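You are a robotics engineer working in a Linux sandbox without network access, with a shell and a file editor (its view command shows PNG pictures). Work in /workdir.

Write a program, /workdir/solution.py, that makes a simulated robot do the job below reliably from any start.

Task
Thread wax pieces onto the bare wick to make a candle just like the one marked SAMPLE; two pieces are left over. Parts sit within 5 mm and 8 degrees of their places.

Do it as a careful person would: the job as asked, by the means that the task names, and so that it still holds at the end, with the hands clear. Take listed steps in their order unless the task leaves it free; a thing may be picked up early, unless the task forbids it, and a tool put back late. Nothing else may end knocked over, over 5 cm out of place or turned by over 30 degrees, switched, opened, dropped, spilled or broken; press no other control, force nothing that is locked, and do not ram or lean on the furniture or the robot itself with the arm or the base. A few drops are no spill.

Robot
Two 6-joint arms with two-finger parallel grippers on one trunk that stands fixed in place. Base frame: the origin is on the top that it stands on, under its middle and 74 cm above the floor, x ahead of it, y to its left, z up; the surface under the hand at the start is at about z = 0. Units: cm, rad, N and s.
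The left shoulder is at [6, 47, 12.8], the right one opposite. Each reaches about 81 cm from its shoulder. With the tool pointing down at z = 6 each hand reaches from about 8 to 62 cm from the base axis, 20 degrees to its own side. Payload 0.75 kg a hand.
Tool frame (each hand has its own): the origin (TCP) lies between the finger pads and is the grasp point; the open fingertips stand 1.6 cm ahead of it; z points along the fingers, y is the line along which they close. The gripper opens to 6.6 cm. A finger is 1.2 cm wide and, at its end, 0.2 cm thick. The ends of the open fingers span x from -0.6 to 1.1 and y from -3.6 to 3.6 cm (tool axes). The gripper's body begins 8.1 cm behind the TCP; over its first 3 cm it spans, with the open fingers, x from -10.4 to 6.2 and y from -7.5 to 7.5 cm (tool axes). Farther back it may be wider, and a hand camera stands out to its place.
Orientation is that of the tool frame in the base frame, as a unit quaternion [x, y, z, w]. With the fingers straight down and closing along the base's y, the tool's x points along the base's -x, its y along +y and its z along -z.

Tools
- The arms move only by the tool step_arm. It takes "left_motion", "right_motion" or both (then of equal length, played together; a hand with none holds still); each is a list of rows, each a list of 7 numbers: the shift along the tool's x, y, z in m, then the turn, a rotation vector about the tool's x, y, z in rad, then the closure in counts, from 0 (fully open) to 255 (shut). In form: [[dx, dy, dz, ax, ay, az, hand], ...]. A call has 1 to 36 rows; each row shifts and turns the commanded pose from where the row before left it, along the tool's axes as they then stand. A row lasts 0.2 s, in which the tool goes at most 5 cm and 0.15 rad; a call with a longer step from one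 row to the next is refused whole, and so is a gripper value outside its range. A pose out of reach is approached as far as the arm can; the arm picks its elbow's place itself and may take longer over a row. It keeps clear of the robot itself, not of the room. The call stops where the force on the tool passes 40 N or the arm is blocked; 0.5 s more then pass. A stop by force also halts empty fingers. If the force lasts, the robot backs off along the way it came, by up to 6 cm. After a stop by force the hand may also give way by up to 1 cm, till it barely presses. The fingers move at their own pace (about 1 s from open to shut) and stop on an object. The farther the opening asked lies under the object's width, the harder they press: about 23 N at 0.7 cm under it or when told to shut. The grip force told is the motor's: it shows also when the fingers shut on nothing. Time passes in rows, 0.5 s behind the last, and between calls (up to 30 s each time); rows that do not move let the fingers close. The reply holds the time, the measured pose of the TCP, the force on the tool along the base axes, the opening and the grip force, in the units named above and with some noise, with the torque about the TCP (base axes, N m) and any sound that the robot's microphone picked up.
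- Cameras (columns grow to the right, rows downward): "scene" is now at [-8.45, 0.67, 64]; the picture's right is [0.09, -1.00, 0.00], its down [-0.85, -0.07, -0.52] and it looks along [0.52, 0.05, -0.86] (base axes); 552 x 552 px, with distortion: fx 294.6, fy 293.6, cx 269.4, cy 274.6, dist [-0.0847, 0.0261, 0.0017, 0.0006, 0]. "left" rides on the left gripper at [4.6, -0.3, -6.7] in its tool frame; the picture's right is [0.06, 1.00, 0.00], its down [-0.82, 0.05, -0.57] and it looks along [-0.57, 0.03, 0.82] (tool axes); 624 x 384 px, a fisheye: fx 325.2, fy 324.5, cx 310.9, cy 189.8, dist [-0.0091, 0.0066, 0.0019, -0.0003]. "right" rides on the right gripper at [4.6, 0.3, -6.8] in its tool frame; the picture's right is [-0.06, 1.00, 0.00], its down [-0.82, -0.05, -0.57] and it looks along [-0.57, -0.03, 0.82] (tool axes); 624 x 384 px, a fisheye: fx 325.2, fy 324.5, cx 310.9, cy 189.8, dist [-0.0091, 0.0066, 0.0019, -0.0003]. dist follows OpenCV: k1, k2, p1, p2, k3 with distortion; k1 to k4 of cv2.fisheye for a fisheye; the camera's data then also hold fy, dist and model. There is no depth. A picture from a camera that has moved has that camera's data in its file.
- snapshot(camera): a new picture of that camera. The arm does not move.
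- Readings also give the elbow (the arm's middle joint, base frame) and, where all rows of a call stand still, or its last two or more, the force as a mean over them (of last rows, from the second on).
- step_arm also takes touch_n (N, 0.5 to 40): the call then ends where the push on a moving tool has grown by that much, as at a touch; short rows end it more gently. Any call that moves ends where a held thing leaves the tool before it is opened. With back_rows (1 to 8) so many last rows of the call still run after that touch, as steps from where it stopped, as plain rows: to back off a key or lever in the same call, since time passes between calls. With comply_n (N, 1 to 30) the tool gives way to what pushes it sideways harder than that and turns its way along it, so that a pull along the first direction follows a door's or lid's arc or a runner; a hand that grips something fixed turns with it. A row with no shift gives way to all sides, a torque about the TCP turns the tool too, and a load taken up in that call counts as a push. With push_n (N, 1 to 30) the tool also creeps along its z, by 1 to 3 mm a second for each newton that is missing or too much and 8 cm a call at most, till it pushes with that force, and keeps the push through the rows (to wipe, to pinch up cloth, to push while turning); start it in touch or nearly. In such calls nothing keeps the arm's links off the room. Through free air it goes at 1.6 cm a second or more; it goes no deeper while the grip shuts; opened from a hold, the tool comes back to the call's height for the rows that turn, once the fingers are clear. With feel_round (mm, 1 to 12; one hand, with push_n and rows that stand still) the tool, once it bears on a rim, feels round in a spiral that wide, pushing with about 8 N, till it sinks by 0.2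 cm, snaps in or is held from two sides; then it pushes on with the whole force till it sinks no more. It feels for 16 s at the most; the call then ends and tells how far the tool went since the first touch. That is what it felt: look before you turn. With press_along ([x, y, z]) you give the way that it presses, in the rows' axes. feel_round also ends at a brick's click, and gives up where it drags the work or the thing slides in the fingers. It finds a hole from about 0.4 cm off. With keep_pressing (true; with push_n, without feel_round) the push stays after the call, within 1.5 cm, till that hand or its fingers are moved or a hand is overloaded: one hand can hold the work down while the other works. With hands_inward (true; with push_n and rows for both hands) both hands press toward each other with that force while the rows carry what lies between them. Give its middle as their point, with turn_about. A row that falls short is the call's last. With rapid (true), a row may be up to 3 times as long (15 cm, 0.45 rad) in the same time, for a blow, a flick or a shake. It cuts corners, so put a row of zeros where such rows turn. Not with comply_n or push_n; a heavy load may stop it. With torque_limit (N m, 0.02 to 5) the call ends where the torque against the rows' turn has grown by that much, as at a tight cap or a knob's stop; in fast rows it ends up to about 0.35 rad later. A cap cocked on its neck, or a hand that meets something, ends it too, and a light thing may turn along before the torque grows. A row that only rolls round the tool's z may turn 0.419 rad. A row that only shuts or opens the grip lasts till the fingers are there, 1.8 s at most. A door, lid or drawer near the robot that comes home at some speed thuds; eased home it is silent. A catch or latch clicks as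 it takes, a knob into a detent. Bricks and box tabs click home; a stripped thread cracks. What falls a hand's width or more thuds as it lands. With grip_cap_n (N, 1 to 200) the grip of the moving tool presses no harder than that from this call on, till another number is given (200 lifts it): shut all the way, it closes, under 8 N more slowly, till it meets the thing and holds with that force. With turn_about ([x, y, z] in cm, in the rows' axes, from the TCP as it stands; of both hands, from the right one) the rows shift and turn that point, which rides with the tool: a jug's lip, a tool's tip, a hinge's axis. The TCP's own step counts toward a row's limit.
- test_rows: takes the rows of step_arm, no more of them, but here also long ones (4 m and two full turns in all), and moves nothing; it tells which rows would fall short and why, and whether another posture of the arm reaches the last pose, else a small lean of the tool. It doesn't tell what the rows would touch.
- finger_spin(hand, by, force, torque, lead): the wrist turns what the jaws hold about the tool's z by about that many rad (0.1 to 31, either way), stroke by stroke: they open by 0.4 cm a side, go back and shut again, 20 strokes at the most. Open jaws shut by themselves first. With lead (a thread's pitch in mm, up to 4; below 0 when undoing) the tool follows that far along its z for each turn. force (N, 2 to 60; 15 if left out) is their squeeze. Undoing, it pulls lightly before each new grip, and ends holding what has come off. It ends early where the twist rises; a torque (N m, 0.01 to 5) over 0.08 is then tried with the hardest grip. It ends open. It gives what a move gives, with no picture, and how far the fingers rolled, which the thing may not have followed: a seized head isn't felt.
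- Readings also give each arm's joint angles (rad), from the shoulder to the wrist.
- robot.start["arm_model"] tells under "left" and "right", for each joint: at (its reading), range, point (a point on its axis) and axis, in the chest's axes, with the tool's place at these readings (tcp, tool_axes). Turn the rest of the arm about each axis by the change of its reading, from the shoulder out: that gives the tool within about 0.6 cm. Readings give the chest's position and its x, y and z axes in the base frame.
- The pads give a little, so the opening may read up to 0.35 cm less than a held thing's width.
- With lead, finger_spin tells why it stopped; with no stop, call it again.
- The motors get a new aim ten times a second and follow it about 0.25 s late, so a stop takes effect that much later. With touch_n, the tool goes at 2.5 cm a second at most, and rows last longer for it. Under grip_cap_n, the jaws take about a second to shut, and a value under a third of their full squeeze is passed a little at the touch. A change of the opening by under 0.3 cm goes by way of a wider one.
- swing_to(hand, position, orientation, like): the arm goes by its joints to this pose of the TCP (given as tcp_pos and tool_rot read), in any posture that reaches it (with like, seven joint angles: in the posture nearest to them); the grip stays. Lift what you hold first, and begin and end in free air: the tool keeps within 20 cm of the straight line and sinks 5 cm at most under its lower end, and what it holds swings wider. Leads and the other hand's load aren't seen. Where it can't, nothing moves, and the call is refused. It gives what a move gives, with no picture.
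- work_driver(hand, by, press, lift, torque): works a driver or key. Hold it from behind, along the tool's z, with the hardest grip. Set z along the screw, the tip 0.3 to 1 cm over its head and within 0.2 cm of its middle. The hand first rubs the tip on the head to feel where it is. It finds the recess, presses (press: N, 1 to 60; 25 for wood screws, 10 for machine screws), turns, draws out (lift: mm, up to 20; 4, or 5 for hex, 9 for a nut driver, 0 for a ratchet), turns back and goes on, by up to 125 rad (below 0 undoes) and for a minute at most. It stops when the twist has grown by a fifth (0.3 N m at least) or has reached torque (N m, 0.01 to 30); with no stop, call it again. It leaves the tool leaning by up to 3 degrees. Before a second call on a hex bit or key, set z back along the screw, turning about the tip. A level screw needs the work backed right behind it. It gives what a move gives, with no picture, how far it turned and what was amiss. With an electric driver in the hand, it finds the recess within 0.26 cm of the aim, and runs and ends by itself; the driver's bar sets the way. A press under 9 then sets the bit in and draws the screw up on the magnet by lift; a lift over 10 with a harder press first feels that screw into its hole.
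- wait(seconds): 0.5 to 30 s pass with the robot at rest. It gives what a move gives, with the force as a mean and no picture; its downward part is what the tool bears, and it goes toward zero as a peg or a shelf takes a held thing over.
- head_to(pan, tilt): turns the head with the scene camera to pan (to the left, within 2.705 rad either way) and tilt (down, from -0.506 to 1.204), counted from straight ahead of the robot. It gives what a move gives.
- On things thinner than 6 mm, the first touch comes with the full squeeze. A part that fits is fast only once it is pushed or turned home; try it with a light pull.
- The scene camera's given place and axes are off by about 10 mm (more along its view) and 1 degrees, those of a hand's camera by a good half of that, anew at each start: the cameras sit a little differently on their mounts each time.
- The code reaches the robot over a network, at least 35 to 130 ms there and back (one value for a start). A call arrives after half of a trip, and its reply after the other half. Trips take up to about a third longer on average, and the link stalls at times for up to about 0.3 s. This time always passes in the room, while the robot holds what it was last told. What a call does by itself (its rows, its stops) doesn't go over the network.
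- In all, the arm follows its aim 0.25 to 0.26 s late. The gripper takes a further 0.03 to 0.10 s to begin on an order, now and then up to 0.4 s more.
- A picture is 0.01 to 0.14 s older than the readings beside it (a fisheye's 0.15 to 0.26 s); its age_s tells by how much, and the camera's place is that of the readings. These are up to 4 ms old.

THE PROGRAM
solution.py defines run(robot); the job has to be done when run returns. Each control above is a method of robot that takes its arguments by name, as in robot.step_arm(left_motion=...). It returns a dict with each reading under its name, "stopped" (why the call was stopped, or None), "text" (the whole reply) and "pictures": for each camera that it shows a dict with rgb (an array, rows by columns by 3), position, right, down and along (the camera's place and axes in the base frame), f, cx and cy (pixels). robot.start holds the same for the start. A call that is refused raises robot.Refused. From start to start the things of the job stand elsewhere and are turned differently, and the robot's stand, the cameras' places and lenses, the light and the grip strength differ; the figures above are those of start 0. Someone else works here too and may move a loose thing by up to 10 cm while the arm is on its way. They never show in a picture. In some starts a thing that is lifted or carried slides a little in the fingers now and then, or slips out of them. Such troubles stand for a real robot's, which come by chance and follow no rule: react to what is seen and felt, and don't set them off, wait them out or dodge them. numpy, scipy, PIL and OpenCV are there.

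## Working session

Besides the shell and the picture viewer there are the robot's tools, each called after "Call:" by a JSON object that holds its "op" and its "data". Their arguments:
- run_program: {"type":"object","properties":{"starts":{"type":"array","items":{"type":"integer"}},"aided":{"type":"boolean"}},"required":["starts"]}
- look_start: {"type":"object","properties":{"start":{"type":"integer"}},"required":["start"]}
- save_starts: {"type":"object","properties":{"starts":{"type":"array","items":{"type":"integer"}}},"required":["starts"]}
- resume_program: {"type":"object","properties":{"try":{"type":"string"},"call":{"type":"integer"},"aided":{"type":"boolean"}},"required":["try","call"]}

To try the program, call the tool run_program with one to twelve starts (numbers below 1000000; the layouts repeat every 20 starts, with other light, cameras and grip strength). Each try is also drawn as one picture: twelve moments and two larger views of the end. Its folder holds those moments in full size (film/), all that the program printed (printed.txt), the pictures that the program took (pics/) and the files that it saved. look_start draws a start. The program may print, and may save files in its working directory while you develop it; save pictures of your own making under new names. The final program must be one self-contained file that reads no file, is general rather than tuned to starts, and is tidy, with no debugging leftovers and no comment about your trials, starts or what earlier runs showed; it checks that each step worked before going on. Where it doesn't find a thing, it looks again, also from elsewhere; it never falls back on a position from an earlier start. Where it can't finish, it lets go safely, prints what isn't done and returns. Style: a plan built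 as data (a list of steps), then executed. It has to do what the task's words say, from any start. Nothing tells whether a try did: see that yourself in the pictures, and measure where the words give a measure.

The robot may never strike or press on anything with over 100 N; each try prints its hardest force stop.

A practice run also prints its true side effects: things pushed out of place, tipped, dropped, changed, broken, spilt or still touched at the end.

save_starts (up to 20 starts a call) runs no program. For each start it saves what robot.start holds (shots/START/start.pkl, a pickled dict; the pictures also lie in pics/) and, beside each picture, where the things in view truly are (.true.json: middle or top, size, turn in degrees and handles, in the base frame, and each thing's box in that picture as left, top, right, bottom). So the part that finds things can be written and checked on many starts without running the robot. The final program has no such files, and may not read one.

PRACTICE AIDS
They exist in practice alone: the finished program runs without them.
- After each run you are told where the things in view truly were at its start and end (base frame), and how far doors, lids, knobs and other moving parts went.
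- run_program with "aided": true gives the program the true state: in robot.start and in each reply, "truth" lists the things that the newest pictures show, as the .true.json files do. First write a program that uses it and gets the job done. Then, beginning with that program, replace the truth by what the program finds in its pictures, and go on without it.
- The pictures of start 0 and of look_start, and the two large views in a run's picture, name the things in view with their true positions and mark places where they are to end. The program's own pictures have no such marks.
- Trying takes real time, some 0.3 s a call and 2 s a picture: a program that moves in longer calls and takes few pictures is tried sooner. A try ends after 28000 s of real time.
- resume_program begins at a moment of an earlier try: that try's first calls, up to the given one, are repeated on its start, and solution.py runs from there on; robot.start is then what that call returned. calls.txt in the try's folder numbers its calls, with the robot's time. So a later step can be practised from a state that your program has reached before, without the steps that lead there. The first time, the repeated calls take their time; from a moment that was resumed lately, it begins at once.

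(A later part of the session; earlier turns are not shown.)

```bash
cd /workdir; cat src/10_geometry.py src/20_camera.py src/30_solids.py
```

```text
"""Threads wax pieces onto the bare wick, in the order that the sample candle shows.

A hand camera reads the sample, and the plan is built from that as a list of steps. For each piece, one hand
finds it from near, takes it and holds it over the wick, while the other hand's camera watches from the side.
The two views set the hole over the wick's tip, and the piece is led down to the stack. Every step checks its
result; after a setback, the steps for that piece begin anew. Lengths are in cm, angles in rad unless named.
"""
from collections import Counter
from dataclasses import dataclass, replace
from itertools import chain, islice, permutations, product

import cv2
import numpy as np
from scipy import ndimage
from scipy.spatial.transform import Rotation

UP = np.array([0.0, 0.0, 1.0])


def unit(v):
    return v / np.linalg.norm(v, axis=-1, keepdims=True)


def turn(rotvec):
    """The rotation matrix of a rotation vector."""
    return cv2.Rodrigues(np.asarray(rotvec, float))[0]


def rotvec_of(matrix):
    """The rotation vector of a rotation matrix."""
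    skew = np.array([matrix[2, 1] - matrix[1, 2], matrix[0, 2] - matrix[2, 0], matrix[1, 0] - matrix[0, 1]]) / 2
    if np.trace(matrix) > 2.99:
        return skew
    return cv2.Rodrigues(matrix)[0].ravel()


def turn_between(a, b):
    """The shortest rotation that takes direction a to direction b."""
    axis = np.cross(a, b)
    size = np.linalg.norm(axis)
    return turn(axis / max(size, 1e-12) * np.arctan2(size, a @ b))


def degrees_between(a, b):
    return float(np.degrees(np.arccos(np.clip(unit(a) @ unit(b), -1, 1))))


def orthonormal(columns):
    u, _, vt = np.linalg.svd(np.array(columns, float).T)
    return u @ vt


def frame_along(axis):
    """A rotation whose z is the given axis."""
    x = unit(np.cross(np.eye(3)[np.argmin(np.abs(axis))], axis))
    return np.column_stack([x, np.cross(axis, x), axis])


def forward_of(heading):
    return np.array([np.cos(heading), np.sin(heading), 0.0])


def tool_down(heading, lean):
    """The tool pointing down, its fingers leaning forward toward the heading."""
    return turn(UP * heading) @ np.diag([-1.0, 1.0, -1.0]) @ turn([0, -lean, 0])


# ------------------------------------------------------------------ pictures

# For each colour, in log-chroma round white: the track it takes from gleam to shade,
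# how far it strays from that, and the least brightness at which it can be told.
COLOURS = {
    "white": ([(0.0, 0.0), (0.06, -0.07), (0.13, -0.16)], 0.08, 52),
    "red": ([(0.85, 0.02), (1.4, -0.05), (1.1, -0.45)], 0.24, 26),
    "pink": ([(0.37, 0.15), (0.52, 0.12), (0.53, -0.15)], 0.15, 40),
    "purple": ([(0.17, 0.37), (0.28, 0.6), (0.38, 0.3)], 0.17, 26),
    "blue": ([(-0.35, 0.7), (-0.12, 0.45), (0.02, 0.32)], 0.16, 22),
    "green": ([(-0.27, -0.22), (-0.45, -0.38), (-0.15, -0.66)], 0.19, 22),
    "yellow": ([(0.1, -0.68), (0.2, -1.05), (0.33, -1.45)], 0.13, 55),
    "orange": ([(0.44, -0.33), (0.53, -0.75), (0.72, -1.15)], 0.14, 60),
    "board": ([(-0.2, 0.17), (-0.16, 0.12), (-0.11, 0.06)], 0.08, 45),
}
WOOD_CHROMA = np.array([0.2, -0.38])
CLIPPED = 245    # a channel over this may truly be brighter, so it tells no tint


def soft(x):
    """A ramp from 0 at x = -1 to 1 at x = 1."""
    return np.clip(0.5 + 0.5 * x, 0, 1)


def log_chroma(rgb):
    logs = np.log(rgb + 5.0)
    return np.stack([logs[..., 0] - logs[..., 1], logs[..., 2] - logs[..., 1]], axis=-1)


class Picture:
    """A picture with its lens, and its colours freed of the camera's cast."""

    def __init__(self, data, cast=None):
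        self.rgb = data["rgb"].astype(np.float32)
        self.pos = np.array(data["position"], float)
        self.rot = orthonormal([data["right"], data["down"], data["along"]])
        self.focal = np.array([data["f"], data.get("fy", data["f"])])
        self.centre = np.array([data["cx"], data["cy"]])
        self.dist = np.r_[data.get("dist", []), np.zeros(5)]
        self.fisheye = data.get("model") == "fisheye"
        smooth = cv2.GaussianBlur(self.rgb, (0, 0), 0.8)
        self.cast = self.table_cast(smooth) if cast is None else cast
        self.chroma = log_chroma(smooth) - np.float32(self.cast)
        red, blue = self.chroma[..., 0], self.chroma[..., 1]
        red[(smooth[..., 0] > CLIPPED) & (red < 0)] = 0
        blue[(smooth[..., 1] > CLIPPED) & (blue > 0)] = 0
        self.light = smooth.max(axis=2)
        self.root = np.sqrt(self.rgb + 4)
        self.known = {}

    def table_cast(self, smooth):
        """The chroma of white, judged from the wooden top that fills most of the view."""
        grid = np.mgrid[2:56:0.7, -40:40:0.7, 0:1].reshape(3, -1).T
        local = self.to_camera(grid)
        at = self.pixel(local[local[:, 2] > 0.4 * np.linalg.norm(local, axis=1)])
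        colours = self.sample(smooth, at[self.shows(at)])
        chroma = log_chroma(colours[colours.max(axis=1) > 90])
        warm = chroma[chroma[:, 0] - chroma[:, 1] > 0.35]
        return np.median(warm, axis=0) - WOOD_CHROMA if len(warm) > 20 else np.array([0.08, -0.1])

    def to_camera(self, points):
        return (np.asarray(points) - self.pos) @ self.rot

    def to_base(self, points):
        return np.asarray(points) @ self.rot.T + self.pos

    def pixel(self, points):
        """Where points, given in the camera's frame, show in the picture."""
        k = self.dist
        if self.fisheye:
            off = np.hypot(points[..., 0], points[..., 1]) + 1e-12
            angle = np.arctan2(off, points[..., 2])
            bent = angle * np.polyval([k[3], k[2], k[1], k[0], 1], angle ** 2)
            return points[..., :2] * (bent / off)[..., None] * self.focal + self.centre
        x, y = points[..., 0] / points[..., 2], points[..., 1] / points[..., 2]
        r2 = x * x + y * y
        gain = np.polyval([k[4], k[1], k[0], 1], r2)
        return np.stack([x * gain + 2 * k[2] * x * y + k[3] * (r2 + 2 * x * x),
                         y * gain + k[2] * (r2 + 2 * y * y) + 2 * k[3] * x * y], axis=-1) * self.focal + self.centre

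    def ray(self, pixel):
        """The direction, in the camera's frame, that a pixel looks along."""
        flat = (np.asarray(pixel, float) - self.centre) / self.focal
        for _ in range(10):
            depth = np.ones(flat.shape[:-1] + (1,))
            if self.fisheye:
                angle = np.linalg.norm(flat, axis=-1, keepdims=True) + 1e-9
                depth = angle / np.tan(angle)
            ray = unit(np.concatenate([flat, depth], axis=-1))
            flat = flat + (pixel - self.pixel(ray)) / self.focal
        return ray

    def on_level(self, pixel, height):
        """The point of the base frame at that height which a pixel shows."""
        ray = self.ray(pixel) @ self.rot.T
        return self.pos + ray * (height - self.pos[2]) / ray[..., 2:]

    def shows(self, pixel, margin=1):
        rows, columns = self.rgb.shape[:2]
        x, y = pixel[..., 0], pixel[..., 1]
        return (x >= margin) & (y >= margin) & (x <= columns - 1 - margin) & (y <= rows - 1 - margin)

    @staticmethod
    def sample(image, pixel):
        """The image between its pixels."""
        if image.ndim == 3:
            return np.stack([Picture.sample(image[..., k], pixel) for k in range(image.shape[2])], axis=-1)
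        return ndimage.map_coordinates(image, [pixel[..., 1], pixel[..., 0]], order=1, mode="nearest")

    def likeness(self, *colours):
        """For each pixel, from 0 to 1, how much it is of one of these colours."""
        for colour in set(colours) - set(self.known):
            track, stray, least = COLOURS[colour]
            off = np.inf
            for start, end in zip(np.float32(track), np.float32(track[1:])):
                way, rest = end - start, self.chroma - start
                part = np.clip(rest @ way / (way @ way), 0, 1)
                off = np.minimum(off, np.hypot(rest[..., 0] - part * way[0], rest[..., 1] - part * way[1]))
            self.known[colour] = soft((stray - off) / (0.4 * stray)) * soft((self.light - least) / (0.25 * least))
        return np.max([self.known[colour] for colour in colours], axis=0)


# ------------------------------------------------------------------ round things in pictures

@dataclass(frozen=True)
class Shape:
    """A convex round thing: its rings as (radius, height over its middle)."""
    name: str
    rings: tuple
    holed: bool = True
    half: tuple = None    # where only one half counts: the way to that half, in the camera's frame

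    @property
    def radius(self):
        return max(r for r, _ in self.rings)

    @property
    def height(self):
        return 2 * max(z for _, z in self.rings)


def mirrored(*rings):
    return tuple((r, s * z) for r, z in rings for s in (1, -1))


DISC = Shape("disc", mirrored((2.7, 0.55), (2.5, 0.75)))
SMALL_DISC = Shape("small disc", mirrored((2.4, 0.55), (2.2, 0.75)))
BEAD = Shape("bead", mirrored((2.2, 0.52), (1.96, 0.92), (1.3, 1.1)))
CONE = Shape("cone", ((2.0, -1.1), (2.0, -0.12), (0.85, 1.1)))
DISH = Shape("dish", mirrored((5.5, 0.5), (5.4, 0.6)), holed=False)
HOLE_RADIUS, HOLE_SINK = 0.3, 0.1
WIDE_REACHES, FINE_REACHES = (10, 7, 5, 3, 2, 2), (4, 3, 2, 2)    # how many pixels a fit looks out, round by round


@dataclass
class Sighting:
    """Where a round thing is in a camera's frame, and how well the picture bears that out."""
    centre: np.ndarray
    axis: np.ndarray
    support: float = 0.0
    fill: float = 0.0
    hole: float = 1.0

    @property
    def score(self):
        return self.support * self.fill * (0.8 + 0.2 * self.hole)


def outline(shape, centre, axis, count=96):
    """Points of a thing that lie on its outline as the camera sees it, evenly spaced."""
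    angles = np.linspace(0, 2 * np.pi, 72, endpoint=False)
    frame = frame_along(axis)
    circle = np.column_stack([np.cos(angles), np.sin(angles)]) @ frame[:, :2].T
    if shape.half is not None:
        circle -= np.outer(np.minimum(circle @ shape.half, 0), shape.half)
    points = np.vstack([centre + r * circle + z * axis for r, z in shape.rings])
    seen = points @ frame_along(unit(centre))
    flat = seen[:, :2] / np.maximum(seen[:, 2:], 0.5)
    hull = cv2.convexHull((1000 * flat).astype(np.float32), returnPoints=False).ravel()
    hull = np.r_[hull, hull[0]]
    way = np.r_[0, np.cumsum(np.linalg.norm(np.diff(flat[hull], axis=0), axis=1))]
    at = np.linspace(0, way[-1], count, endpoint=False)
    return np.column_stack([np.interp(at, way, points[hull, k]) for k in range(3)])


def outward(pixels):
    along = unit(np.roll(pixels, -1, axis=0) - np.roll(pixels, 1, axis=0))
    normals = np.column_stack([along[:, 1], -along[:, 0]])
    return normals * np.sign(np.sum(normals * (pixels - pixels.mean(axis=0))))


def find_edges(picture, like, pixels, normals, reach):
    """Along each normal, the offset at which the thing's colour ends, and how plain that is."""
    steps = np.arange(-reach - 3, reach + 3.1, 0.5)
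    at = pixels[:, None] + steps[:, None] * normals[:, None]
    colour, member = picture.sample(picture.root, at), picture.sample(like, at)
    slope = ndimage.gaussian_filter1d(colour, 1.6, axis=1, order=1) * 2
    shade = unit(ndimage.gaussian_filter1d(colour, 1.6, axis=1))
    brightening = np.sum(slope * shade, axis=2)
    strength = np.sqrt(0.25 * brightening ** 2 + 2 * np.maximum(np.sum(slope ** 2, axis=2) - brightening ** 2, 0))
    member = ndimage.uniform_filter1d(member, 5, axis=1)
    inside, outside = member[:, :-12], member[:, 12:]
    middle = strength[:, 6:-6]
    peak = (middle >= strength[:, 5:-7]) & (middle > strength[:, 7:-5])
    merit = peak * np.tanh(middle / 0.5) * (0.15 + 0.85 * inside) * (1 - 0.75 * outside)
    best = np.argmax(merit * np.exp(-0.5 * (steps[6:-6] / reach) ** 2), axis=1)
    rows = np.arange(len(best))
    before, here, after = (strength[rows, best + 6 + k] for k in (-1, 0, 1))
    fine = np.clip(0.5 * (before - after) / np.minimum(before - 2 * here + after, -1e-6), -0.5, 0.5)
    return steps[best + 6] + 0.5 * fine, merit[rows, best] * picture.shows(pixels, 2)


def filled(corners, size):
    """A square image that is 1 inside a polygon."""
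    return cv2.fillPoly(np.zeros((size, size), np.float32), [np.round(corners).astype(np.int32)], 1)


def silhouette(picture, shape, sighting):
    mask = np.zeros(picture.light.shape, np.uint8)
    pixels = picture.pixel(outline(shape, sighting.centre, sighting.axis, 48))
    return cv2.fillPoly(mask, [np.round(pixels * 8).astype(np.int32)], 1, shift=3).astype(bool)


def hole_of(shape, centre, axis):
    """The mouth of the hole on the side that faces the camera."""
    return centre - np.sign(axis @ centre) * axis * (shape.height / 2 - HOLE_SINK)


def find_hole(picture, shape, centre, axis, within):
    """The darkest hole-like spot within so many cm of where the hole should be, and its contrast."""
    mouth = hole_of(shape, centre, axis)
    middle = picture.pixel(mouth)
    spokes = picture.pixel(mouth + HOLE_RADIUS * frame_along(axis)[:, :2].T) - middle
    spread = spokes.T @ spokes + 0.8 * np.eye(2)
    reach = within * picture.focal[0] / np.linalg.norm(mouth)
    half = int(2.4 * np.sqrt(np.linalg.eigvalsh(spread)[-1])) + 1
    size = half + int(reach) + 2
    grid = np.stack(np.meshgrid(*2 * [np.arange(-size, size + 1)]), axis=-1)
    patch = np.log(picture.sample(picture.rgb, grid + middle).mean(axis=2) + 12)
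    offsets = grid[size - half:size + half + 1, size - half:size + half + 1]
    radii = np.sqrt(np.sum(offsets @ np.linalg.inv(spread) * offsets, axis=2))
    core, ring = soft((0.8 - radii) / 0.3), soft((radii - 1.5) / 0.2) * soft((2.2 - radii) / 0.2)
    sectors = [ring * (offsets @ way > 0) for way in ((1, 1), (1, -1), (-1, 1), (-1, -1))]
    inner, *outer = (cv2.filter2D(patch, -1, k / k.sum()) for k in [core] + sectors)
    contrast = np.where(np.linalg.norm(grid, axis=2) <= reach + 1, np.min(outer, axis=0) - inner, 0)
    plain = np.maximum(contrast - 0.7 * contrast.max(), 0)
    labels = ndimage.label(plain > 0)[0]
    plain *= labels == labels.ravel()[np.argmax(plain)]
    if plain.sum() == 0:
        return middle, 0.0
    return middle + np.tensordot(plain, grid, 2) / plain.sum(), float(contrast.max())


def fit_outline(picture, like, shape, guess, axis_doubt, depth_doubt=3.0, reaches=FINE_REACHES, hole_weight=8):
    """Shifts and tips a guess until the thing's outline and its hole lie where the picture has them."""
    centre, axis = guess.centre.copy(), guess.axis.copy()
    for reach in reaches:
        points = outline(shape, centre, axis)
        normals = outward(picture.pixel(points))
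        if shape.half is not None:
            uncut = (points - centre) @ shape.half > 0.2
            points, normals = points[uncut], normals[uncut]
        offsets, merit = find_edges(picture, like, picture.pixel(points), normals, reach)
        rim = len(points)
        if shape.holed:
            mouth = hole_of(shape, centre, axis)
            spot, contrast = find_hole(picture, shape, centre, axis, 0.11 * reach)
            points, normals = np.vstack([points, mouth, mouth]), np.vstack([normals, np.eye(2)])
            offsets = np.r_[offsets, spot - picture.pixel(mouth)]
            plain = soft((contrast - 0.25) / 0.15) * soft((abs(unit(mouth) @ axis) - 0.18) / 0.04)
            merit = np.r_[merit, 2 * [hole_weight * plain]]
        pixels = picture.pixel(points)
        tips = frame_along(axis)[:, :2].T
        motions = [np.tile(e, (len(points), 1)) for e in np.eye(3)] + [np.cross(t, points - centre) for t in tips]
        slopes = np.column_stack([np.sum((picture.pixel(points + 1e-3 * m) - pixels) * normals, axis=1) / 1e-3
                                  for m in motions])
        prior = np.diag([0.3, 0.3, 0.3] + 2 * [1 / axis_doubt])
        prior[:3, :3] += np.outer(unit(centre), unit(centre)) * (1 / depth_doubt - 0.3)
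        pull = np.r_[0, 0, 0, tips @ np.cross(axis, guess.axis) / axis_doubt]
        lenient = np.r_[np.ones(rim), np.full(len(points) - rim, 3.0)]
        change = np.zeros(5)
        for spread in np.maximum(0.6, reach * np.array([0.6, 0.4, 0.25, 0.2])):
            weight = np.sqrt(merit) / (1 + ((offsets - slopes @ change) / (spread * lenient)) ** 2) * 0.6 / spread
            change = np.linalg.lstsq(np.vstack([slopes * weight[:, None], prior]),
                                     np.r_[offsets * weight, pull], rcond=None)[0]
        centre, axis = centre + change[:3], turn(change[3:] @ tips) @ axis
        if centre[2] < 3:
            return Sighting(guess.centre, guess.axis)
    left = np.abs(offsets - slopes @ change)
    found = Sighting(centre, axis, float(np.mean((left < 1.0)[:rim] & (merit > 0.08)[:rim])))
    if shape.holed:
        found.hole = float(plain * soft((2.5 - np.hypot(*left[rim:])) / 1.0))
    inside = silhouette(picture, shape, found)
    found.fill = float(like[inside].mean()) if inside.any() else 0.0
    return found


def likely_places(picture, like, shape, guess, within, count=3):
    """Guesses shifted to where a patch of the colour has the thing's outline; within is in cm."""
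    pixels = picture.pixel(outline(shape, guess.centre, guess.axis, 48))
    middle = pixels.mean(axis=0)
    half = int(1.3 * np.abs(pixels - middle).max()) + 3
    masks = [filled((pixels - middle) * grow + half, 2 * half + 1) for grow in (0.92, 1.08, 1.3)]
    ring = masks[2] - masks[1]
    kernel = masks[0] / masks[0].sum() - 0.6 * ring / max(ring.sum(), 1)
    match = cv2.filter2D(like.astype(np.float32), -1, kernel, borderType=cv2.BORDER_CONSTANT)
    rows, columns = np.indices(match.shape)
    distance = np.linalg.norm(guess.centre)
    away = np.hypot(columns - middle[0], rows - middle[1]) * distance / picture.focal[0] / within
    match = np.where(away < 1, match - 0.1 * away ** 2, -1)
    places = []
    for _ in range(count):
        row, column = np.unravel_index(np.argmax(match), match.shape)
        if match[row, column] < 0.12:
            break
        swing = turn_between(picture.ray(middle), picture.ray(np.array([column, row], float)))
        places.append(Sighting(swing @ guess.centre, guess.axis))
        match[np.hypot(columns - column, rows - row) < 0.7 * half] = -1
    return places


def tipped(axis, degrees, count):
    """Axes that lean by so much from the given one, all the way round."""
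    frame = frame_along(axis)
    return [turn(np.radians(degrees) * (frame @ [np.cos(a), np.sin(a), 0])) @ axis
            for a in np.linspace(0, 2 * np.pi, count, endpoint=False)]


def sight(picture, like, shape, guess, within, axis_doubt, other_axes=(), depth_doubt=3.0):
    """The best fit of a thing of that likeness and shape near a guess; its score is 0 where there is none."""
    def merit(fit):
        return fit.score * (1 - 0.4 * np.linalg.norm(np.cross(fit.axis, guess.axis)))

    def fit_from(start, reaches=WIDE_REACHES, **options):
        return fit_outline(picture, like, shape, start, axis_doubt, depth_doubt, reaches, **options)

    if guess.centre[2] < 3:
        return Sighting(guess.centre, guess.axis)
    best = fit_from(guess, FINE_REACHES)
    for axis in (guess.axis, *other_axes):
        for place in likely_places(picture, like, shape, Sighting(guess.centre, axis), within):
            fit = fit_from(place)
            best = max(best, fit, fit_from(fit) if fit.score > 0.15 else fit, key=merit)
        if best.score > 0.8:
            return best
    for farther in 1 + 0.02 * depth_doubt * np.array([0, -1, 1, 0]) if best.score > 0.1 else ():
        best = max(best, fit_from(Sighting(best.centre * farther, best.axis), hole_weight=0), key=merit)
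    return best


# The open finger's outline near its end as the hand's camera sees it (tool frame, the +y finger).
FINGER_EDGE = np.array([(1.4, 4.38, -0.8), (0.9, 3.4, 1.6), (0.9, 3.3, 1.6), (-0.1, 3.3, 1.6), (-0.63, 3.3, -1.5)])


def fit_mount(picture, rot, pos):
    """Corrects the camera's axes and place in the tool frame by where the open fingers show."""
    dark = soft((0.55 * np.percentile(picture.light[:200], 65) - picture.light) / 12).astype(np.float32)
    edges = [FINGER_EDGE * [1, side, 1] for side in (1, -1)]

    def seen(points, change):
        return picture.pixel((points - pos - change[:3]) @ rot @ turn(change[3:]))

    def solve(points, normals, targets, weight, change):
        slopes = np.column_stack([np.sum((seen(points, change + 1e-4 * e) - seen(points, change)) * normals, axis=1)
                                  for e in np.eye(6)]) / 1e-4
        misses = np.sum((targets - seen(points, change)) * normals, axis=1)
        prior = np.diag([2, 2, 2, 150, 150, 150])
        return change + np.linalg.lstsq(np.vstack([slopes * weight[:, None], prior]),
                                        np.r_[misses * weight, -prior @ change], rcond=None)[0]

    change, corners = np.zeros(6), []
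    rows, columns = np.indices(dark.shape)
    for edge in edges:
        corner = seen(edge[2], change)
        wedge = filled(seen(edge, change) - corner + 50, 101)
        band = cv2.dilate(wedge, np.ones((17, 17))) - wedge
        match = cv2.filter2D(dark, -1, wedge / wedge.sum() - band / band.sum())
        match[np.hypot(columns - corner[0], rows - corner[1]) > 70] = -1
        corners += 2 * [np.unravel_index(np.argmax(match), match.shape)[::-1]]
    for _ in range(3):
        change = solve(np.repeat([edge[2] for edge in edges], 2, axis=0), np.tile(np.eye(2), (2, 1)),
                       np.array(corners), np.ones(4), change)
    pieces = [(edge[k], edge[k + 1], edge[[0, 4]].mean(axis=0)) for edge in edges for k in (0, 2, 3)]
    points = np.vstack([np.linspace(a, b, 14)[1:-1] for a, b, _ in pieces])
    for reach in (9, 6, 4, 2, 2):
        pixels, normals = seen(points, change), []
        for a, b, inside in (seen(np.array(piece), change) for piece in pieces):
            normal = unit(b - a)[::-1] * [1, -1]
            normals += 12 * [normal * np.sign(normal @ (a - inside))]
        offsets, merit = find_edges(picture, dark, pixels, np.array(normals), reach)
        weight = np.sqrt(merit) / (1 + (2 * offsets / reach) ** 2) * 0.4
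        change = solve(points, np.array(normals), pixels + offsets[:, None] * normals, weight, change)
    return rot @ turn(change[3:]), pos + change[:3], float(np.mean((np.abs(offsets) < 1) & (merit > 0.1)))
```

```bash
cd /workdir; cat src/35_candle.py src/40_arm.py
```

```text
# ------------------------------------------------------------------ the candle's parts

@dataclass(frozen=True)
class Piece:
    colour: str
    shape: Shape

    def __str__(self):
        return f"{self.colour} {self.shape.name}"


PIECES = [Piece(colour, shape) for shape, colours in (
    (DISC, "blue pink green white"), (SMALL_DISC, "orange"), (BEAD, "white yellow purple green"), (CONE, "red"))
    for colour in colours.split()]
LEFT_OVER = 2
WAX_COLOURS = sorted({piece.colour for piece in PIECES})
TINTS = [colour for colour in WAX_COLOURS if colour != "white"]
DISH_LEVEL = 1.25    # the middle of a dish's plate over the table
WICK_TOP = 17.0      # the wick's tip over that middle
BOARD_HEIGHT = 0.9
MOVED_AT_MOST = 12.0


def height_of(layers):
    """How far the top of a stack is over the middle of its dish."""
    return DISH.height / 2 + sum(piece.shape.height for piece in layers)


def ridges(picture, foot, axis, heights, offsets, hidden):
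    """On a grid along and across an axis, how much a strand as thick as the wick stands out there.

    From afar it counts as a line unlike both its flanks, from near as a pair of edges."""
    side = unit(np.cross(axis, foot))
    step, count = offsets[1] - offsets[0], len(offsets)
    core, edge, flank = (int(round(width / step)) for width in (0.12, 0.15, 0.28))
    wide = offsets[0] + step * np.arange(-flank, count + flank)
    pixels = picture.pixel(foot + heights[:, None, None] * axis + wide[:, None] * side)
    strip = ndimage.gaussian_filter1d(picture.sample(picture.root, pixels), 1.2, axis=0)

    def shifted(rows, by):
        return rows[:, flank + by:flank + by + count]

    def unshaded(colours, shade, part):
        return colours - part * shade * np.sum(colours * shade, axis=2, keepdims=True)

    slope = unshaded(ndimage.gaussian_filter1d(strip, 1.0, axis=1, order=1), unit(strip), 0.8)
    edges = np.tanh(np.linalg.norm(slope, axis=2) / 0.1)
    strip = unshaded(strip, unit(strip.mean(axis=1, keepdims=True)), 0.6)
    left, way = shifted(strip, -flank), shifted(strip, flank) - shifted(strip, -flank)
    size = np.sum(way ** 2, axis=2) + 1e-3
    line = 0
    for by in range(-core, core + 1):
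        rest = shifted(strip, by) - left
        part = np.clip(np.sum(rest * way, axis=2) / size, 0, 1)
        line = line + np.tanh(np.linalg.norm(rest - part[..., None] * way, axis=2) / 0.35) / (2 * core + 1)
    near = soft((np.linalg.norm(pixels[:, flank + edge] - pixels[:, flank - edge], axis=1)[:, None] - 7.5) / 1.2)
    response = (1 - 0.8 * near) * line + 0.8 * near * shifted(edges, -edge) * shifted(edges, edge)
    shown = picture.shows(pixels) & (picture.sample(hidden, pixels) == 0)
    return response * shifted(shown, -flank) * shifted(shown, flank), side


def find_wick(picture, foot, axis, low, high, within, hidden, slant=0.08):
    """The wick between two heights over a guessed foot, in the camera's frame.

    Gives the normal of the plane through camera and wick, and how plainly the wick stands out."""
    heights, offsets = np.arange(low, high, 0.1), np.arange(-within, within, 0.03)
    response, side = ridges(picture, foot, axis, heights, offsets, hidden.astype(np.float32))
    shown = (response > 0).mean(axis=1) > 0.9
    if shown.sum() < 5:
        return side, 0.0
    heights, response = heights[shown], response[shown]
    middle, rows = heights.mean(), np.arange(len(heights))[:, None]
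    slopes = np.linspace(-slant, slant, 41)
    sums = np.array([ndimage.map_coordinates(
        response, np.broadcast_arrays(rows, np.arange(len(offsets)) + slope * (heights[:, None] - middle) / 0.03),
        order=1).mean(axis=0) for slope in slopes])
    merit = sums - 0.02 * (slopes[:, None] / slant) ** 2 - 0.05 * (offsets / within) ** 2
    best_slope, best = np.unravel_index(np.argmax(merit), merit.shape)
    near = np.abs(offsets - offsets[best]) < 0.2
    weight = np.maximum(sums[best_slope] - 0.6 * sums[best_slope, best], 0) * near + 1e-9 * near
    point = foot + middle * axis + side * (weight @ offsets / weight.sum())
    normal = unit(np.cross(axis + slopes[best_slope] * side, point))
    return normal, float(sums[best_slope, best] - np.median(sums[best_slope]))


def wick_axis(picture, foot, axis, low, doubt):
    """The way from a dish's middle to its wick's tip, and how plainly the wick stands out.

    The tip, guessed to about doubt cm, is where the strand as it looks lower down stops explaining the picture."""
    normal, plain = find_wick(picture, foot, axis, low, WICK_TOP - 0.8, 1.6, np.zeros(picture.light.shape, bool))
    start, axis = foot - normal * (normal @ foot), unit(axis - normal * (normal @ axis))
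    heights, offsets = np.arange(max(low + 0.3, WICK_TOP - 6), WICK_TOP + 2.5, 0.04), np.linspace(-0.3, 0.3, 21)
    pixels = picture.pixel(start + heights[:, None, None] * axis + offsets[:, None] * normal)
    strip = ndimage.gaussian_filter1d(picture.sample(picture.root, pixels), 1.0, axis=0)
    behind = np.linspace(strip[:, 0], strip[:, -1], len(offsets), axis=1)
    cover = soft(1 - np.abs(offsets) / 0.13)[:, None]
    front = strip - (1 - cover) * behind
    strand = np.median(front[heights < max(low + 1.5, WICK_TOP - 2.5)], axis=0)
    gain = np.clip(np.sum(front * strand * cover, axis=(1, 2)) / np.sum(strand ** 2 * cover), 0.75, 1.25)
    with_strand, without = (np.sqrt(np.mean(rest ** 2 * cover, axis=(1, 2))) + 0.15
                            for rest in (front - gain[:, None, None] * strand, strip - behind))
    evidence = np.cumsum(np.clip(np.log(without / with_strand), -1, 1))
    length = heights[np.argmax(0.8 * evidence - ((heights - 0.1 - WICK_TOP) / doubt) ** 2)] - 0.1
    ray = unit(start + length * axis)
    tip = ray * (ray @ foot - np.sqrt(max(WICK_TOP ** 2 - np.sum(np.cross(ray, foot) ** 2), 0)))
    return unit(tip - foot), plain


def stack_line(picture, foot, axis):
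    """The foot and axis near a guess along which the most bands of wax colours are centred."""
    side = unit(np.cross(axis, foot))
    heights, offsets = np.arange(0, WICK_TOP, 0.2), np.arange(-7, 7.01, 0.1)
    pixels = picture.pixel(foot + heights[:, None, None] * axis + offsets[:, None] * side)
    across = np.abs(np.arange(-3.4, 3.41, 0.1))
    kernel = (across < 2.3) / np.sum(across < 2.3) - (across > 2.4) / np.sum(across > 2.4)
    bands = np.array([cv2.filter2D(picture.sample(picture.likeness(colour), pixels), -1, np.tile(kernel / 5, (5, 1)))
                      for colour in TINTS])
    rows, columns = np.arange(len(heights))[:, None], np.flatnonzero(np.abs(offsets) < 3.5)
    slopes = np.linspace(-0.08, 0.08, 17)
    shifts = np.round(slopes[:, None, None] * heights[:, None] / 0.1).astype(int)
    merit = np.array([bands[:, rows, columns + shift].max(axis=1).sum(axis=0) for shift in shifts])
    merit = merit - 20 * slopes[:, None] ** 2
    slope, column = np.unravel_index(np.argmax(ndimage.gaussian_filter(merit, 1)), merit.shape)
    return foot + offsets[columns[column]] * side, unit(axis + slopes[slope] * side)


def band_profile(picture, piece, foot, axis, heights):
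    """For a piece standing at each height: how much its front has its colour, and how well its borders fit."""
    side = unit(np.cross(axis, foot))
    front = np.cross(axis, side)
    shape, like = piece.shape, picture.likeness(piece.colour)
    levels = [z + shape.height / 2 for r, z in shape.rings if r == shape.radius]
    levels, arc, flanks = np.linspace(min(levels), max(levels), 5), np.linspace(-60, 60, 9), [-90, 90]

    def mean_at(radius, degrees, rises):
        angles = np.radians(degrees)
        ring = radius * (np.outer(np.cos(angles), front) + np.outer(np.sin(angles), side))
        points = foot + (heights[:, None] + rises)[..., None, None] * axis + ring
        return picture.sample(like, picture.pixel(points)).mean(axis=(1, 2))

    wide = mean_at(shape.radius - 0.25, flanks, levels) - mean_at(shape.radius + 0.25, flanks, levels)
    below = mean_at(shape.radius, arc, levels[0] - np.array([0.3, 0.5]))
    return mean_at(shape.radius, arc, levels), np.maximum(wide, 0) / 2 + (1 - below) / 2


def read_stack(picture, foot, axis):
    """The pieces of a whole candle from the bottom up, and how well the worst of them shows."""
    foot, axis = stack_line(picture, foot, axis)
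    step = 0.1
    heights = np.arange(-3, WICK_TOP + 3, step)
    best = (0.0, [], 0.0)
    for farther in np.arange(-3, 3.1, 0.75):
        place = foot + farther * unit(foot - axis * (foot @ axis))
        profiles = {piece: band_profile(picture, piece, place, axis, heights) for piece in PIECES}
        stacks = {level: (-0.01 * (height - height_of([])) ** 2, [], 1.0) for level, height in enumerate(heights[:70])}
        for _ in range(len(PIECES) - LEFT_OVER):
            lower, stacks = stacks, {}
            for (level, (total, layers, worst)), piece, slip in product(lower.items(), PIECES, (-1, 0, 1)):
                top = level + int(round(piece.shape.height / step)) + slip
                if piece in layers or top >= len(heights):
                    continue
                front, borders = (profile[level] for profile in profiles[piece])
                gain = front * (borders if piece.colour == "white" else 0.5 + borders) - 0.08 * abs(slip)
                if top not in stacks or total + gain > stacks[top][0]:
                    stacks[top] = total + gain, layers + [piece], min(worst, front)
        best = max([best, *stacks.values()], key=lambda stack: stack[0])
    return best[1], float(best[2])


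def is_other_piece(picture, piece, seen):
    """Whether a piece of the same colour but of another shape explains a sighting much better."""
    for other in PIECES:
        if other.colour == piece.colour and other != piece:
            guess = Sighting(seen.centre * other.shape.radius / piece.shape.radius, seen.axis)
            fit = fit_outline(picture, picture.likeness(other.colour), other.shape, guess, 0.3, reaches=WIDE_REACHES)
            if fit.score > seen.score + 0.18 and picture.to_base(fit.centre)[2] > 0:
                return True
    return False


# How a fallen piece may lie at a dish, as (out from the wick, over the dish's middle, outward slope):
# leaning on the stack, flat on the plate, leaning on the rim, flat on the table.
LIES_AT_DISH = ((3.4, 2.3, 0.6), (4.9, 1.7, 0.0), (6.3, 0.8, 0.8), (7.7, -0.1, 0.0))


def sight_at_dish(picture, piece, foot):
    """The sighting of a piece that lies on a dish or close by it, or None."""
    like, fits = picture.likeness(piece.colour), []
    for angle, (out, rise, slope) in product(np.radians(np.arange(0, 360, 20)), LIES_AT_DISH):
        way = forward_of(angle)
        guess = Sighting(picture.to_camera(foot + out * way + rise * UP), unit(UP + slope * way) @ picture.rot)
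        fits.append(fit_outline(picture, like, piece.shape, guess, 0.3, 1.0, WIDE_REACHES[1:]))
    for fit in sorted(fits, key=lambda fit: -fit.score):
        beside_wick = np.linalg.norm((picture.to_base(fit.centre) - foot)[:2]) > 2
        if fit.score > 0.55 and beside_wick and not is_other_piece(picture, piece, fit):
            return fit
    return None


# ------------------------------------------------------------------ the table in the scene camera

TABLE = np.mgrid[-14:62:0.4, -52:52:0.4]


def places_on_table(picture, like, shape, count):
    """Where on the table, best first, a patch of that likeness has the thing's size."""
    height = shape.height / 2 + BOARD_HEIGHT / 2
    grid = np.stack([*TABLE, np.full(TABLE.shape[1:], height)], axis=-1)
    local = picture.to_camera(grid)
    pixels = picture.pixel(local)
    shown = picture.shows(pixels) & (local[..., 2] > 0.5 * np.linalg.norm(local, axis=-1))
    radii = 0.4 * np.hypot(*np.mgrid[-20:21, -20:21])
    core, ring = radii < shape.radius - 0.1, np.abs(radii - shape.radius - 1.1) < 0.6
    match = cv2.filter2D(picture.sample(like, pixels) * shown, -1, core / core.sum() - 0.8 * ring / ring.sum())
    places = []
    for _ in range(count):
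        best = np.unravel_index(np.argmax(match), match.shape)
        if match[best] < 0.25:
            break
        places.append(grid[best])
        match[np.linalg.norm(grid - grid[best], axis=-1) < 1.5 * shape.radius] = 0
    return places


def covered_by(picture, foot, radius, height):
    """The pixels that an upright cylinder covers."""
    middle = Sighting(picture.to_camera(foot + height / 2 * UP), UP @ picture.rot)
    if middle.centre[2] < 0.3 * np.linalg.norm(middle.centre):
        return np.zeros(picture.light.shape, bool)
    return silhouette(picture, Shape("cylinder", mirrored((radius, height / 2))), middle)


def fit_on_table(picture, like, shape, place, axis_doubt):
    """The middle of a thing near a place on the table, and how well its outline and size fit there."""
    fit = fit_outline(picture, like, shape, Sighting(picture.to_camera(place), UP @ picture.rot), axis_doubt)
    centre = picture.on_level(picture.pixel(fit.centre), place[2])
    size = np.log(np.linalg.norm(picture.to_camera(centre)) / np.linalg.norm(fit.centre))
    return centre, fit.score * np.exp(-0.5 * (size / 0.15) ** 2)


def lit(picture):
    return soft((picture.light - 0.65 * np.percentile(picture.light, 70)) / 15)


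def find_dishes(picture, layers=(), old_sample=None, old_dish=None):
    """The middles of the sample's dish and of the one with these layers on it; None for one that is not seen."""
    white = picture.likeness("white") * lit(picture)
    like = np.maximum(white, picture.likeness(*TINTS)) if layers else white
    centres, scores, tints = [], [], []
    for place in places_on_table(picture, np.maximum(white, picture.likeness("blue")), DISH, 6):
        centre, score = fit_on_table(picture, like, DISH, np.r_[place[:2], DISH_LEVEL], 0.02)
        column = covered_by(picture, centre + UP, 2.0, 14)
        shares = [picture.likeness(colour)[column].sum() / (column.sum() + 1) for colour in TINTS]
        centres.append(centre)
        scores.append(score)
        tints.append(np.minimum(shares, 0.04).sum() / 0.04)

    def best(merits, least, old, taken=None):
        near = [k for k, centre in enumerate(centres) if old is None or np.linalg.norm(centre - old) < MOVED_AT_MOST]
        return max((k for k in near if merits[k] > least and k != taken), key=merits.__getitem__, default=None)

    sample = best(tints, 3.5, old_sample)
    dish = best(scores, 0.3, old_dish, taken=sample)
    return [None if k is None else centres[k] for k in (sample, dish)]


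def find_pieces(picture, pieces, hidden):
    """The middles of these loose pieces, leaving out those that are not seen; hidden has a mask for each colour."""
    found = {}
    for colour in WAX_COLOURS:
        alike = [piece for piece in pieces if piece.colour == colour]
        if not alike:
            continue
        like = picture.likeness(colour) * ~hidden[colour] * (lit(picture) if colour == "white" else 1)
        places = places_on_table(picture, like, alike[0].shape, 4 + len(alike))
        fits = [[fit_on_table(picture, like, piece.shape, place, 0.15) for place in places] + 2 * [(None, 0.12)]
                for piece in alike]
        choice = max(permutations(range(len(places) + 2), len(alike)),
                     key=lambda choice: np.prod([fit[k][1] for fit, k in zip(fits, choice)]))
        found.update({piece: fit[k][0] for piece, fit, k in zip(alike, fits, choice) if k < len(places)})
    return found


# ------------------------------------------------------------------ the arms

JOINTS = [0, 1, 3, 4, 5, 6]
# The hand as spheres (x, y, z, radius) in the tool frame, fingers first.
FINGER_SPHERES = [(x, s * y, z, r) for s in (1, -1) for x, y, z, r in (
    (0.4, 3.5, 1.0, 0.6), (0.2, 3.8, -0.5, 1.0), (0.1, 4.2, -2.3, 1.6),
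    (1.5, 4.4, -4.8, 1.5), (-1.5, 4.4, -4.8, 1.5), (0.0, 4.4, -6.8, 2.2))]
HAND_SPHERES = np.array(FINGER_SPHERES + [(0.3, y, -9.3, 2.7) for y in (-5.5, -2.7, 0, 2.7, 5.5)] + [
    (5.3, 0, -8.2, 1.3), (-2.6, 0, -8.6, 0.9), (-8.5, 0, -12, 3.2), (-5, 0, -12, 2),
    (0, 0, -12.5, 3.6), (0, 0, -16.5, 3.8)])
LINK_RADIUS = 4.2
OPEN_WIDTH = 6.6
FRICTION = np.array([0.008, 0.012, 0.009, 0.005, 0.005, 0.009])    # how far each joint trails its command
SAG = np.array([0.003, -0.019, -0.010, 0.0, 0.002, 0.0])           # and what the arm's weight asks for on top
MOST_LAG = 0.018    # beyond that, something is in the way and is not to be pressed on
RUN_UP = 1.5


class Trouble(Exception):
    """A step did not work; the message says what was seen."""


class Arm:
    """One arm: its kinematics, its last command and its last readings."""

    def __init__(self, robot, side):
        self.robot, self.side = robot, side
        model = robot.start["arm_model"][side]
        chest = np.array(robot.start["chest position"], float)
        axes = orthonormal(robot.start["chest axes"])
        self.at = np.array(model["at"])[JOINTS]
        self.limits = np.array(model["range"])[JOINTS]
        self.points = np.array(model["point"])[JOINTS] @ axes.T + chest
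        self.axes = unit(np.array(model["axis"])[JOINTS] @ axes.T)
        self.tcp_at = axes @ model["tcp"] + chest
        self.rot_at = axes @ orthonormal(model["tool_axes"])
        self.shoulder = self.points[1]
        self.grip = 0
        self.lag = self.way = None
        self.creep = np.zeros(3)    # from where the joints read at the end of a move to where the hand then settles
        self.read(robot.start)
        self.aim_at_reading()

    def read(self, reply):
        self.pos = np.array(reply[self.side + "_tcp_pos"], float)
        self.rot = Rotation.from_quat(reply[self.side + "_tool_rot"]).as_matrix()
        self.q = np.array(reply[self.side + "_joint angles"], float)[JOINTS]
        self.width = reply[self.side + "_width"]

    def aim_at_reading(self):
        """Takes the readings for the commanded pose, which is near enough until it is pinned down again."""
        self.aim_pos, self.aim_rot, self.aim_q = self.pos.copy(), self.rot.copy(), self.q.copy()
        self.adrift = True

    def pin_down(self):
        """Commands the present aim outright, since rows only count from the command before."""
        self.read(self.robot.swing_to(hand=self.side, position=self.aim_pos.tolist(),
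                                      orientation=Rotation.from_matrix(self.aim_rot).as_quat().tolist(),
                                      like=np.insert(self.aim_q, 2, 0).tolist()))
        self.adrift = False
        note("  pinned", self.side, self.pos - self.aim_pos, ((self.q - self.aim_q) * 1000).round())  # DEV

    def forward(self, q):
        """The TCP, the tool's axes, and each joint's point and axis at these angles."""
        rot, shift, points, axes = np.eye(3), np.zeros(3), [], []
        for point, axis, angle in zip(self.points, self.axes, q - self.at):
            point, axis = rot @ point + shift, rot @ axis
            step = turn(axis * angle)
            rot, shift = step @ rot, step @ (shift - point) + point
            points.append(point)
            axes.append(axis)
        return rot @ self.tcp_at + shift, rot @ self.rot_at, np.array(points), np.array(axes)

    def heading_to(self, point):
        return float(np.arctan2(point[1] - self.shoulder[1], point[0] - self.shoulder[0]))

    def solve(self, pos, rot, seed=None):
        """Joint angles for a pose, or None where the arm does not reach it."""
        if seed is None:
            sign = self.axes[0][2]
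            waist = self.at[0] + sign * (self.heading_to(pos) - self.heading_to(self.points[4]))
            seed = np.array([waist, 0.1, 1.7, 0.0, 1.2, 0.0])
            _, level, _, axes = self.forward(seed)
            wanted = turn_between(rot[:, 2], level[:, 2]) @ rot[:, 0]
            seed[5] = np.arctan2(np.cross(level[:, 0], wanted) @ axes[5], level[:, 0] @ wanted)
        q = np.array(seed, float)
        for _ in range(40):
            tcp, now, points, axes = self.forward(q)
            error = np.r_[pos - tcp, rotvec_of(rot @ now.T)]
            if np.abs(error).max() < 1e-5:
                q[5] = (q[5] + np.pi) % (2 * np.pi) - np.pi
                inside = (q > self.limits[:, 0] + 0.04) & (q < self.limits[:, 1] - 0.04)
                return q if inside.all() and q[4] > 0.15 and q[2] > 0.3 else None
            step = np.linalg.lstsq(np.vstack([np.cross(axes, tcp - points).T, axes.T]), error, rcond=None)[0]
            q += step * min(1.0, 0.4 / np.abs(step).max())
        return None

    def spheres(self, q):
        """The hand, the forearm and the upper arm as spheres in the base frame."""
        tcp, rot, points, _ = self.forward(q)
        links = np.vstack([np.linspace(points[4], points[2], 8), np.linspace(points[2], points[1], 7)[1:5]])
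        return np.vstack([np.column_stack([HAND_SPHERES[:, :3] @ rot.T + tcp, HAND_SPHERES[:, 3]]),
                          np.column_stack([links, np.full(len(links), LINK_RADIUS)])])

    def joint_line(self, q0, q1, step=3.6):
        """Joint angles from q0 to q1, each within one row of the one before."""
        poses = [self.forward(q)[:2] for q in np.linspace(q0, q1, 7)]
        rows = max(max(np.linalg.norm(b[0] - a[0]) / step, np.linalg.norm(rotvec_of(b[1] @ a[1].T)) / 0.12)
                   for a, b in zip(poses, poses[1:]))
        return list(np.linspace(q0, q1, int(np.ceil(6 * rows)) + 2)[1:])

    def straight(self, q0, pos, rot, step):
        """Joint angles that take the TCP from q0 straight to a pose, or None."""
        start, start_rot = self.forward(q0)[:2]
        swing = rotvec_of(rot @ start_rot.T)
        count = int(np.ceil(max(np.linalg.norm(pos - start) / step, np.linalg.norm(swing) / 0.1, 1e-3)))
        path = [q0]
        for part in np.linspace(0, 1, count + 1)[1:]:
            q = self.solve(start + part * (pos - start), turn(part * swing) @ start_rot, path[-1])
            if q is None or np.abs(q - path[-1]).max() > 0.6:
                return None
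            path.append(q)
        return path[1:]

    def rise(self, height):
        """Joint angles that take the TCP straight up to a height, or as far up as it goes and on to an easy pose."""
        lifts = np.linspace(max(height - self.aim_pos[2], 0), 0, 8)
        paths = [self.straight(self.aim_q, self.aim_pos + lift * UP, self.aim_rot, 3.0) for lift in lifts]
        if paths[0] is not None:
            return paths[0]
        path = next((path for path in paths if path is not None), [self.aim_q])
        heading = self.heading_to(self.aim_pos)
        reach = np.clip(np.linalg.norm((self.aim_pos - self.shoulder)[:2]), 28, 58)
        easy = self.solve(np.r_[(self.shoulder + reach * forward_of(heading))[:2], height], tool_down(heading, 0.6))
        return path + ([] if easy is None else self.joint_line(path[-1], easy))

    def rows(self, path):
        pos, rot, rows = self.aim_pos, self.aim_rot, []
        for q in path:
            next_pos, next_rot = self.forward(q)[:2]
            rows.append([float(v) for v in (*rot.T @ (next_pos - pos) / 100, *rotvec_of(rot.T @ next_rot), self.grip)])
            pos, rot = next_pos, next_rot
        return rows

    def would_reach(self, path):
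        return "fall short" not in self.robot.test_rows(**{self.side + "_motion": self.rows(path)})["text"]

    def send(self, path, **options):
        """One call through these joint angles; gives why it fell short, or None."""
        reply = self.robot.step_arm(**{self.side + "_motion": self.rows(path)}, **options)
        self.read(reply)
        self.aim_q = path[-1]
        self.aim_pos, self.aim_rot = self.forward(self.aim_q)[:2]
        reason = reply["stopped"] or ("out of reach" if "out of reach" in reply["text"] else None)
        if reason:
            self.aim_at_reading()
        elif np.linalg.norm(self.pos - self.aim_pos) > 3.5 or np.abs(self.q - self.aim_q).max() > 0.15:
            return "held back"
        return reason

    def follow(self, path, **options):
        """Moves through these joint angles and comes to rest at the last."""
        path = list(path) + [path[-1]]
        for first in range(0, len(path), 36):
            reason = self.send(path[first:first + 36], **options)
            if reason:
                raise Trouble(f"the {self.side} arm fell short ({reason})")

    def go_straight(self, pos, rot, step=2.0, **options):
        path = self.straight(self.aim_q, pos, rot, step)
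        if path is None:
            raise Trouble(f"the {self.side} arm does not reach that far")
        self.follow(path, **options)

    def slide(self, shift, step=2.0, **options):
        """Shifts the commanded pose, so that the hand keeps its lag."""
        self.go_straight(self.aim_pos + shift, self.aim_rot, step, **options)

    def come_down_to(self, pos, rot, within, tries=4):
        """Brings the readings to a pose, each joint arriving the way it will go on downward.

        Friction then holds every joint back by the same amount each time, so that the lag can be allowed for."""
        pos = pos - self.creep
        goal = self.solve(pos, rot, self.aim_q)
        above, below = (self.solve(pos + way * RUN_UP * UP, rot, goal) for way in (1, -1))
        if goal is None or above is None or below is None:
            raise Trouble(f"the {self.side} arm does not reach that far")
        if self.lag is None:
            self.way = np.where(below - goal < 0.002, -1, 1)
            self.lag = self.way * FRICTION + SAG
        back = -self.way * np.maximum(np.abs(above - goal), 2.8 * FRICTION)
        usual = self.way * FRICTION + SAG
        for _ in range(tries):
            aim = goal + self.lag
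            arrival = [aim + part * back for part in (1, 0.6, 0.3, 0.1, 0)]
            self.follow(self.joint_line(self.aim_q, aim + back, 2.5) + arrival)
            miss = np.linalg.norm(self.forward(self.q)[0] - pos)
            gain = 0.7 if miss < 0.25 else 1
            self.lag = np.clip(self.lag + gain * (goal - self.q), usual - MOST_LAG, usual + MOST_LAG)
            note("  come down", _, self.forward(self.q)[0] - pos, "lag", (self.lag * 1000).round(), self.way)  # DEV
            if miss < within:
                break

    def stand(self):
        self.send([self.aim_q])

    def set_width(self, width):
        self.grip = int(round(255 * (1 - width / OPEN_WIDTH)))
        self.stand()

    def holds(self, shape, within=0.6):
        return abs(self.width + 0.15 - 2 * shape.radius) < within


class Hand(Arm):
    """An arm with the camera that rides on it."""

    def __init__(self, robot, side):
        super().__init__(robot, side)
        self.first_picture = picture = Picture(robot.start["pictures"][side])
        self.given_mount = self.rot_at.T @ picture.rot, self.rot_at.T @ (picture.pos - self.tcp_at)
        self.mount = fit_mount(picture, *self.given_mount)
        self.usual_up = UP    # how the true upright looks to this hand at the wick, by several views
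        self.up = UP          # and how it looked last
        self.tip_error = np.zeros(3)    # how far from its place the wick's tip is by this hand's readings
        self.tip_doubt = 1.7

    def look(self):
        """A new picture, placed by the mount as the fingers show it; notes the tool's pose at that time."""
        picture = Picture(self.robot.snapshot(camera=self.side)["pictures"][self.side], self.first_picture.cast)
        if self.grip == 0 and self.width > OPEN_WIDTH - 0.1 and self.mount[2] < 0.9:
            self.mount = max(self.mount, fit_mount(picture, *self.given_mount), key=lambda mount: mount[2])
        self.rot = picture.rot @ self.given_mount[0].T
        self.pos = picture.pos - self.rot @ self.given_mount[1]
        self.creep = np.clip(self.pos - self.forward(self.q)[0], -0.3, 0.3)
        picture.rot, picture.pos = self.rot @ self.mount[0], self.pos + self.rot @ self.mount[1]
        return picture

    def to_tool(self, sighting):
        """The middle and the axis, in the tool frame, of a thing that this camera saw."""
        return self.mount[0] @ sighting.centre + self.mount[1], self.mount[0] @ sighting.axis

    def from_tool(self, centre, axis):
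        return Sighting((centre - self.mount[1]) @ self.mount[0], axis @ self.mount[0])

    def view_under(self, shape, centre, axis):
        """The depths under a piece, held so in the tool frame, at which this camera sees a wick."""
        held, picture, depths = self.from_tool(centre, axis), self.first_picture, np.arange(0.1, 10, 0.1)
        pixels = picture.pixel(held.centre - np.outer(shape.height / 2 + depths, held.axis))
        rim = picture.pixel(outline(shape, held.centre, held.axis, 24))[:, 1].min()
        return depths[picture.shows(pixels) & (pixels[:, 1] < rim)]


def gaps(spheres, cylinders):
    """For each sphere, how far it is from the nearest upright cylinder (x, y, radius, top)."""
    cylinders = np.asarray(cylinders, float)
    aside = np.linalg.norm(spheres[:, None, :2] - cylinders[:, :2], axis=2) - cylinders[:, 2]
    above = spheres[:, None, 2] - cylinders[:, 3]
    outside = np.hypot(np.maximum(aside, 0), np.maximum(above, 0))
    return (outside + np.minimum(np.maximum(aside, above), 0)).min(axis=1) - spheres[:, 3]


def gap_between(a, b):
    return float((np.linalg.norm(a[:, None, :3] - b[:, :3], axis=2) - a[:, None, 3] - b[:, 3]).min())
```

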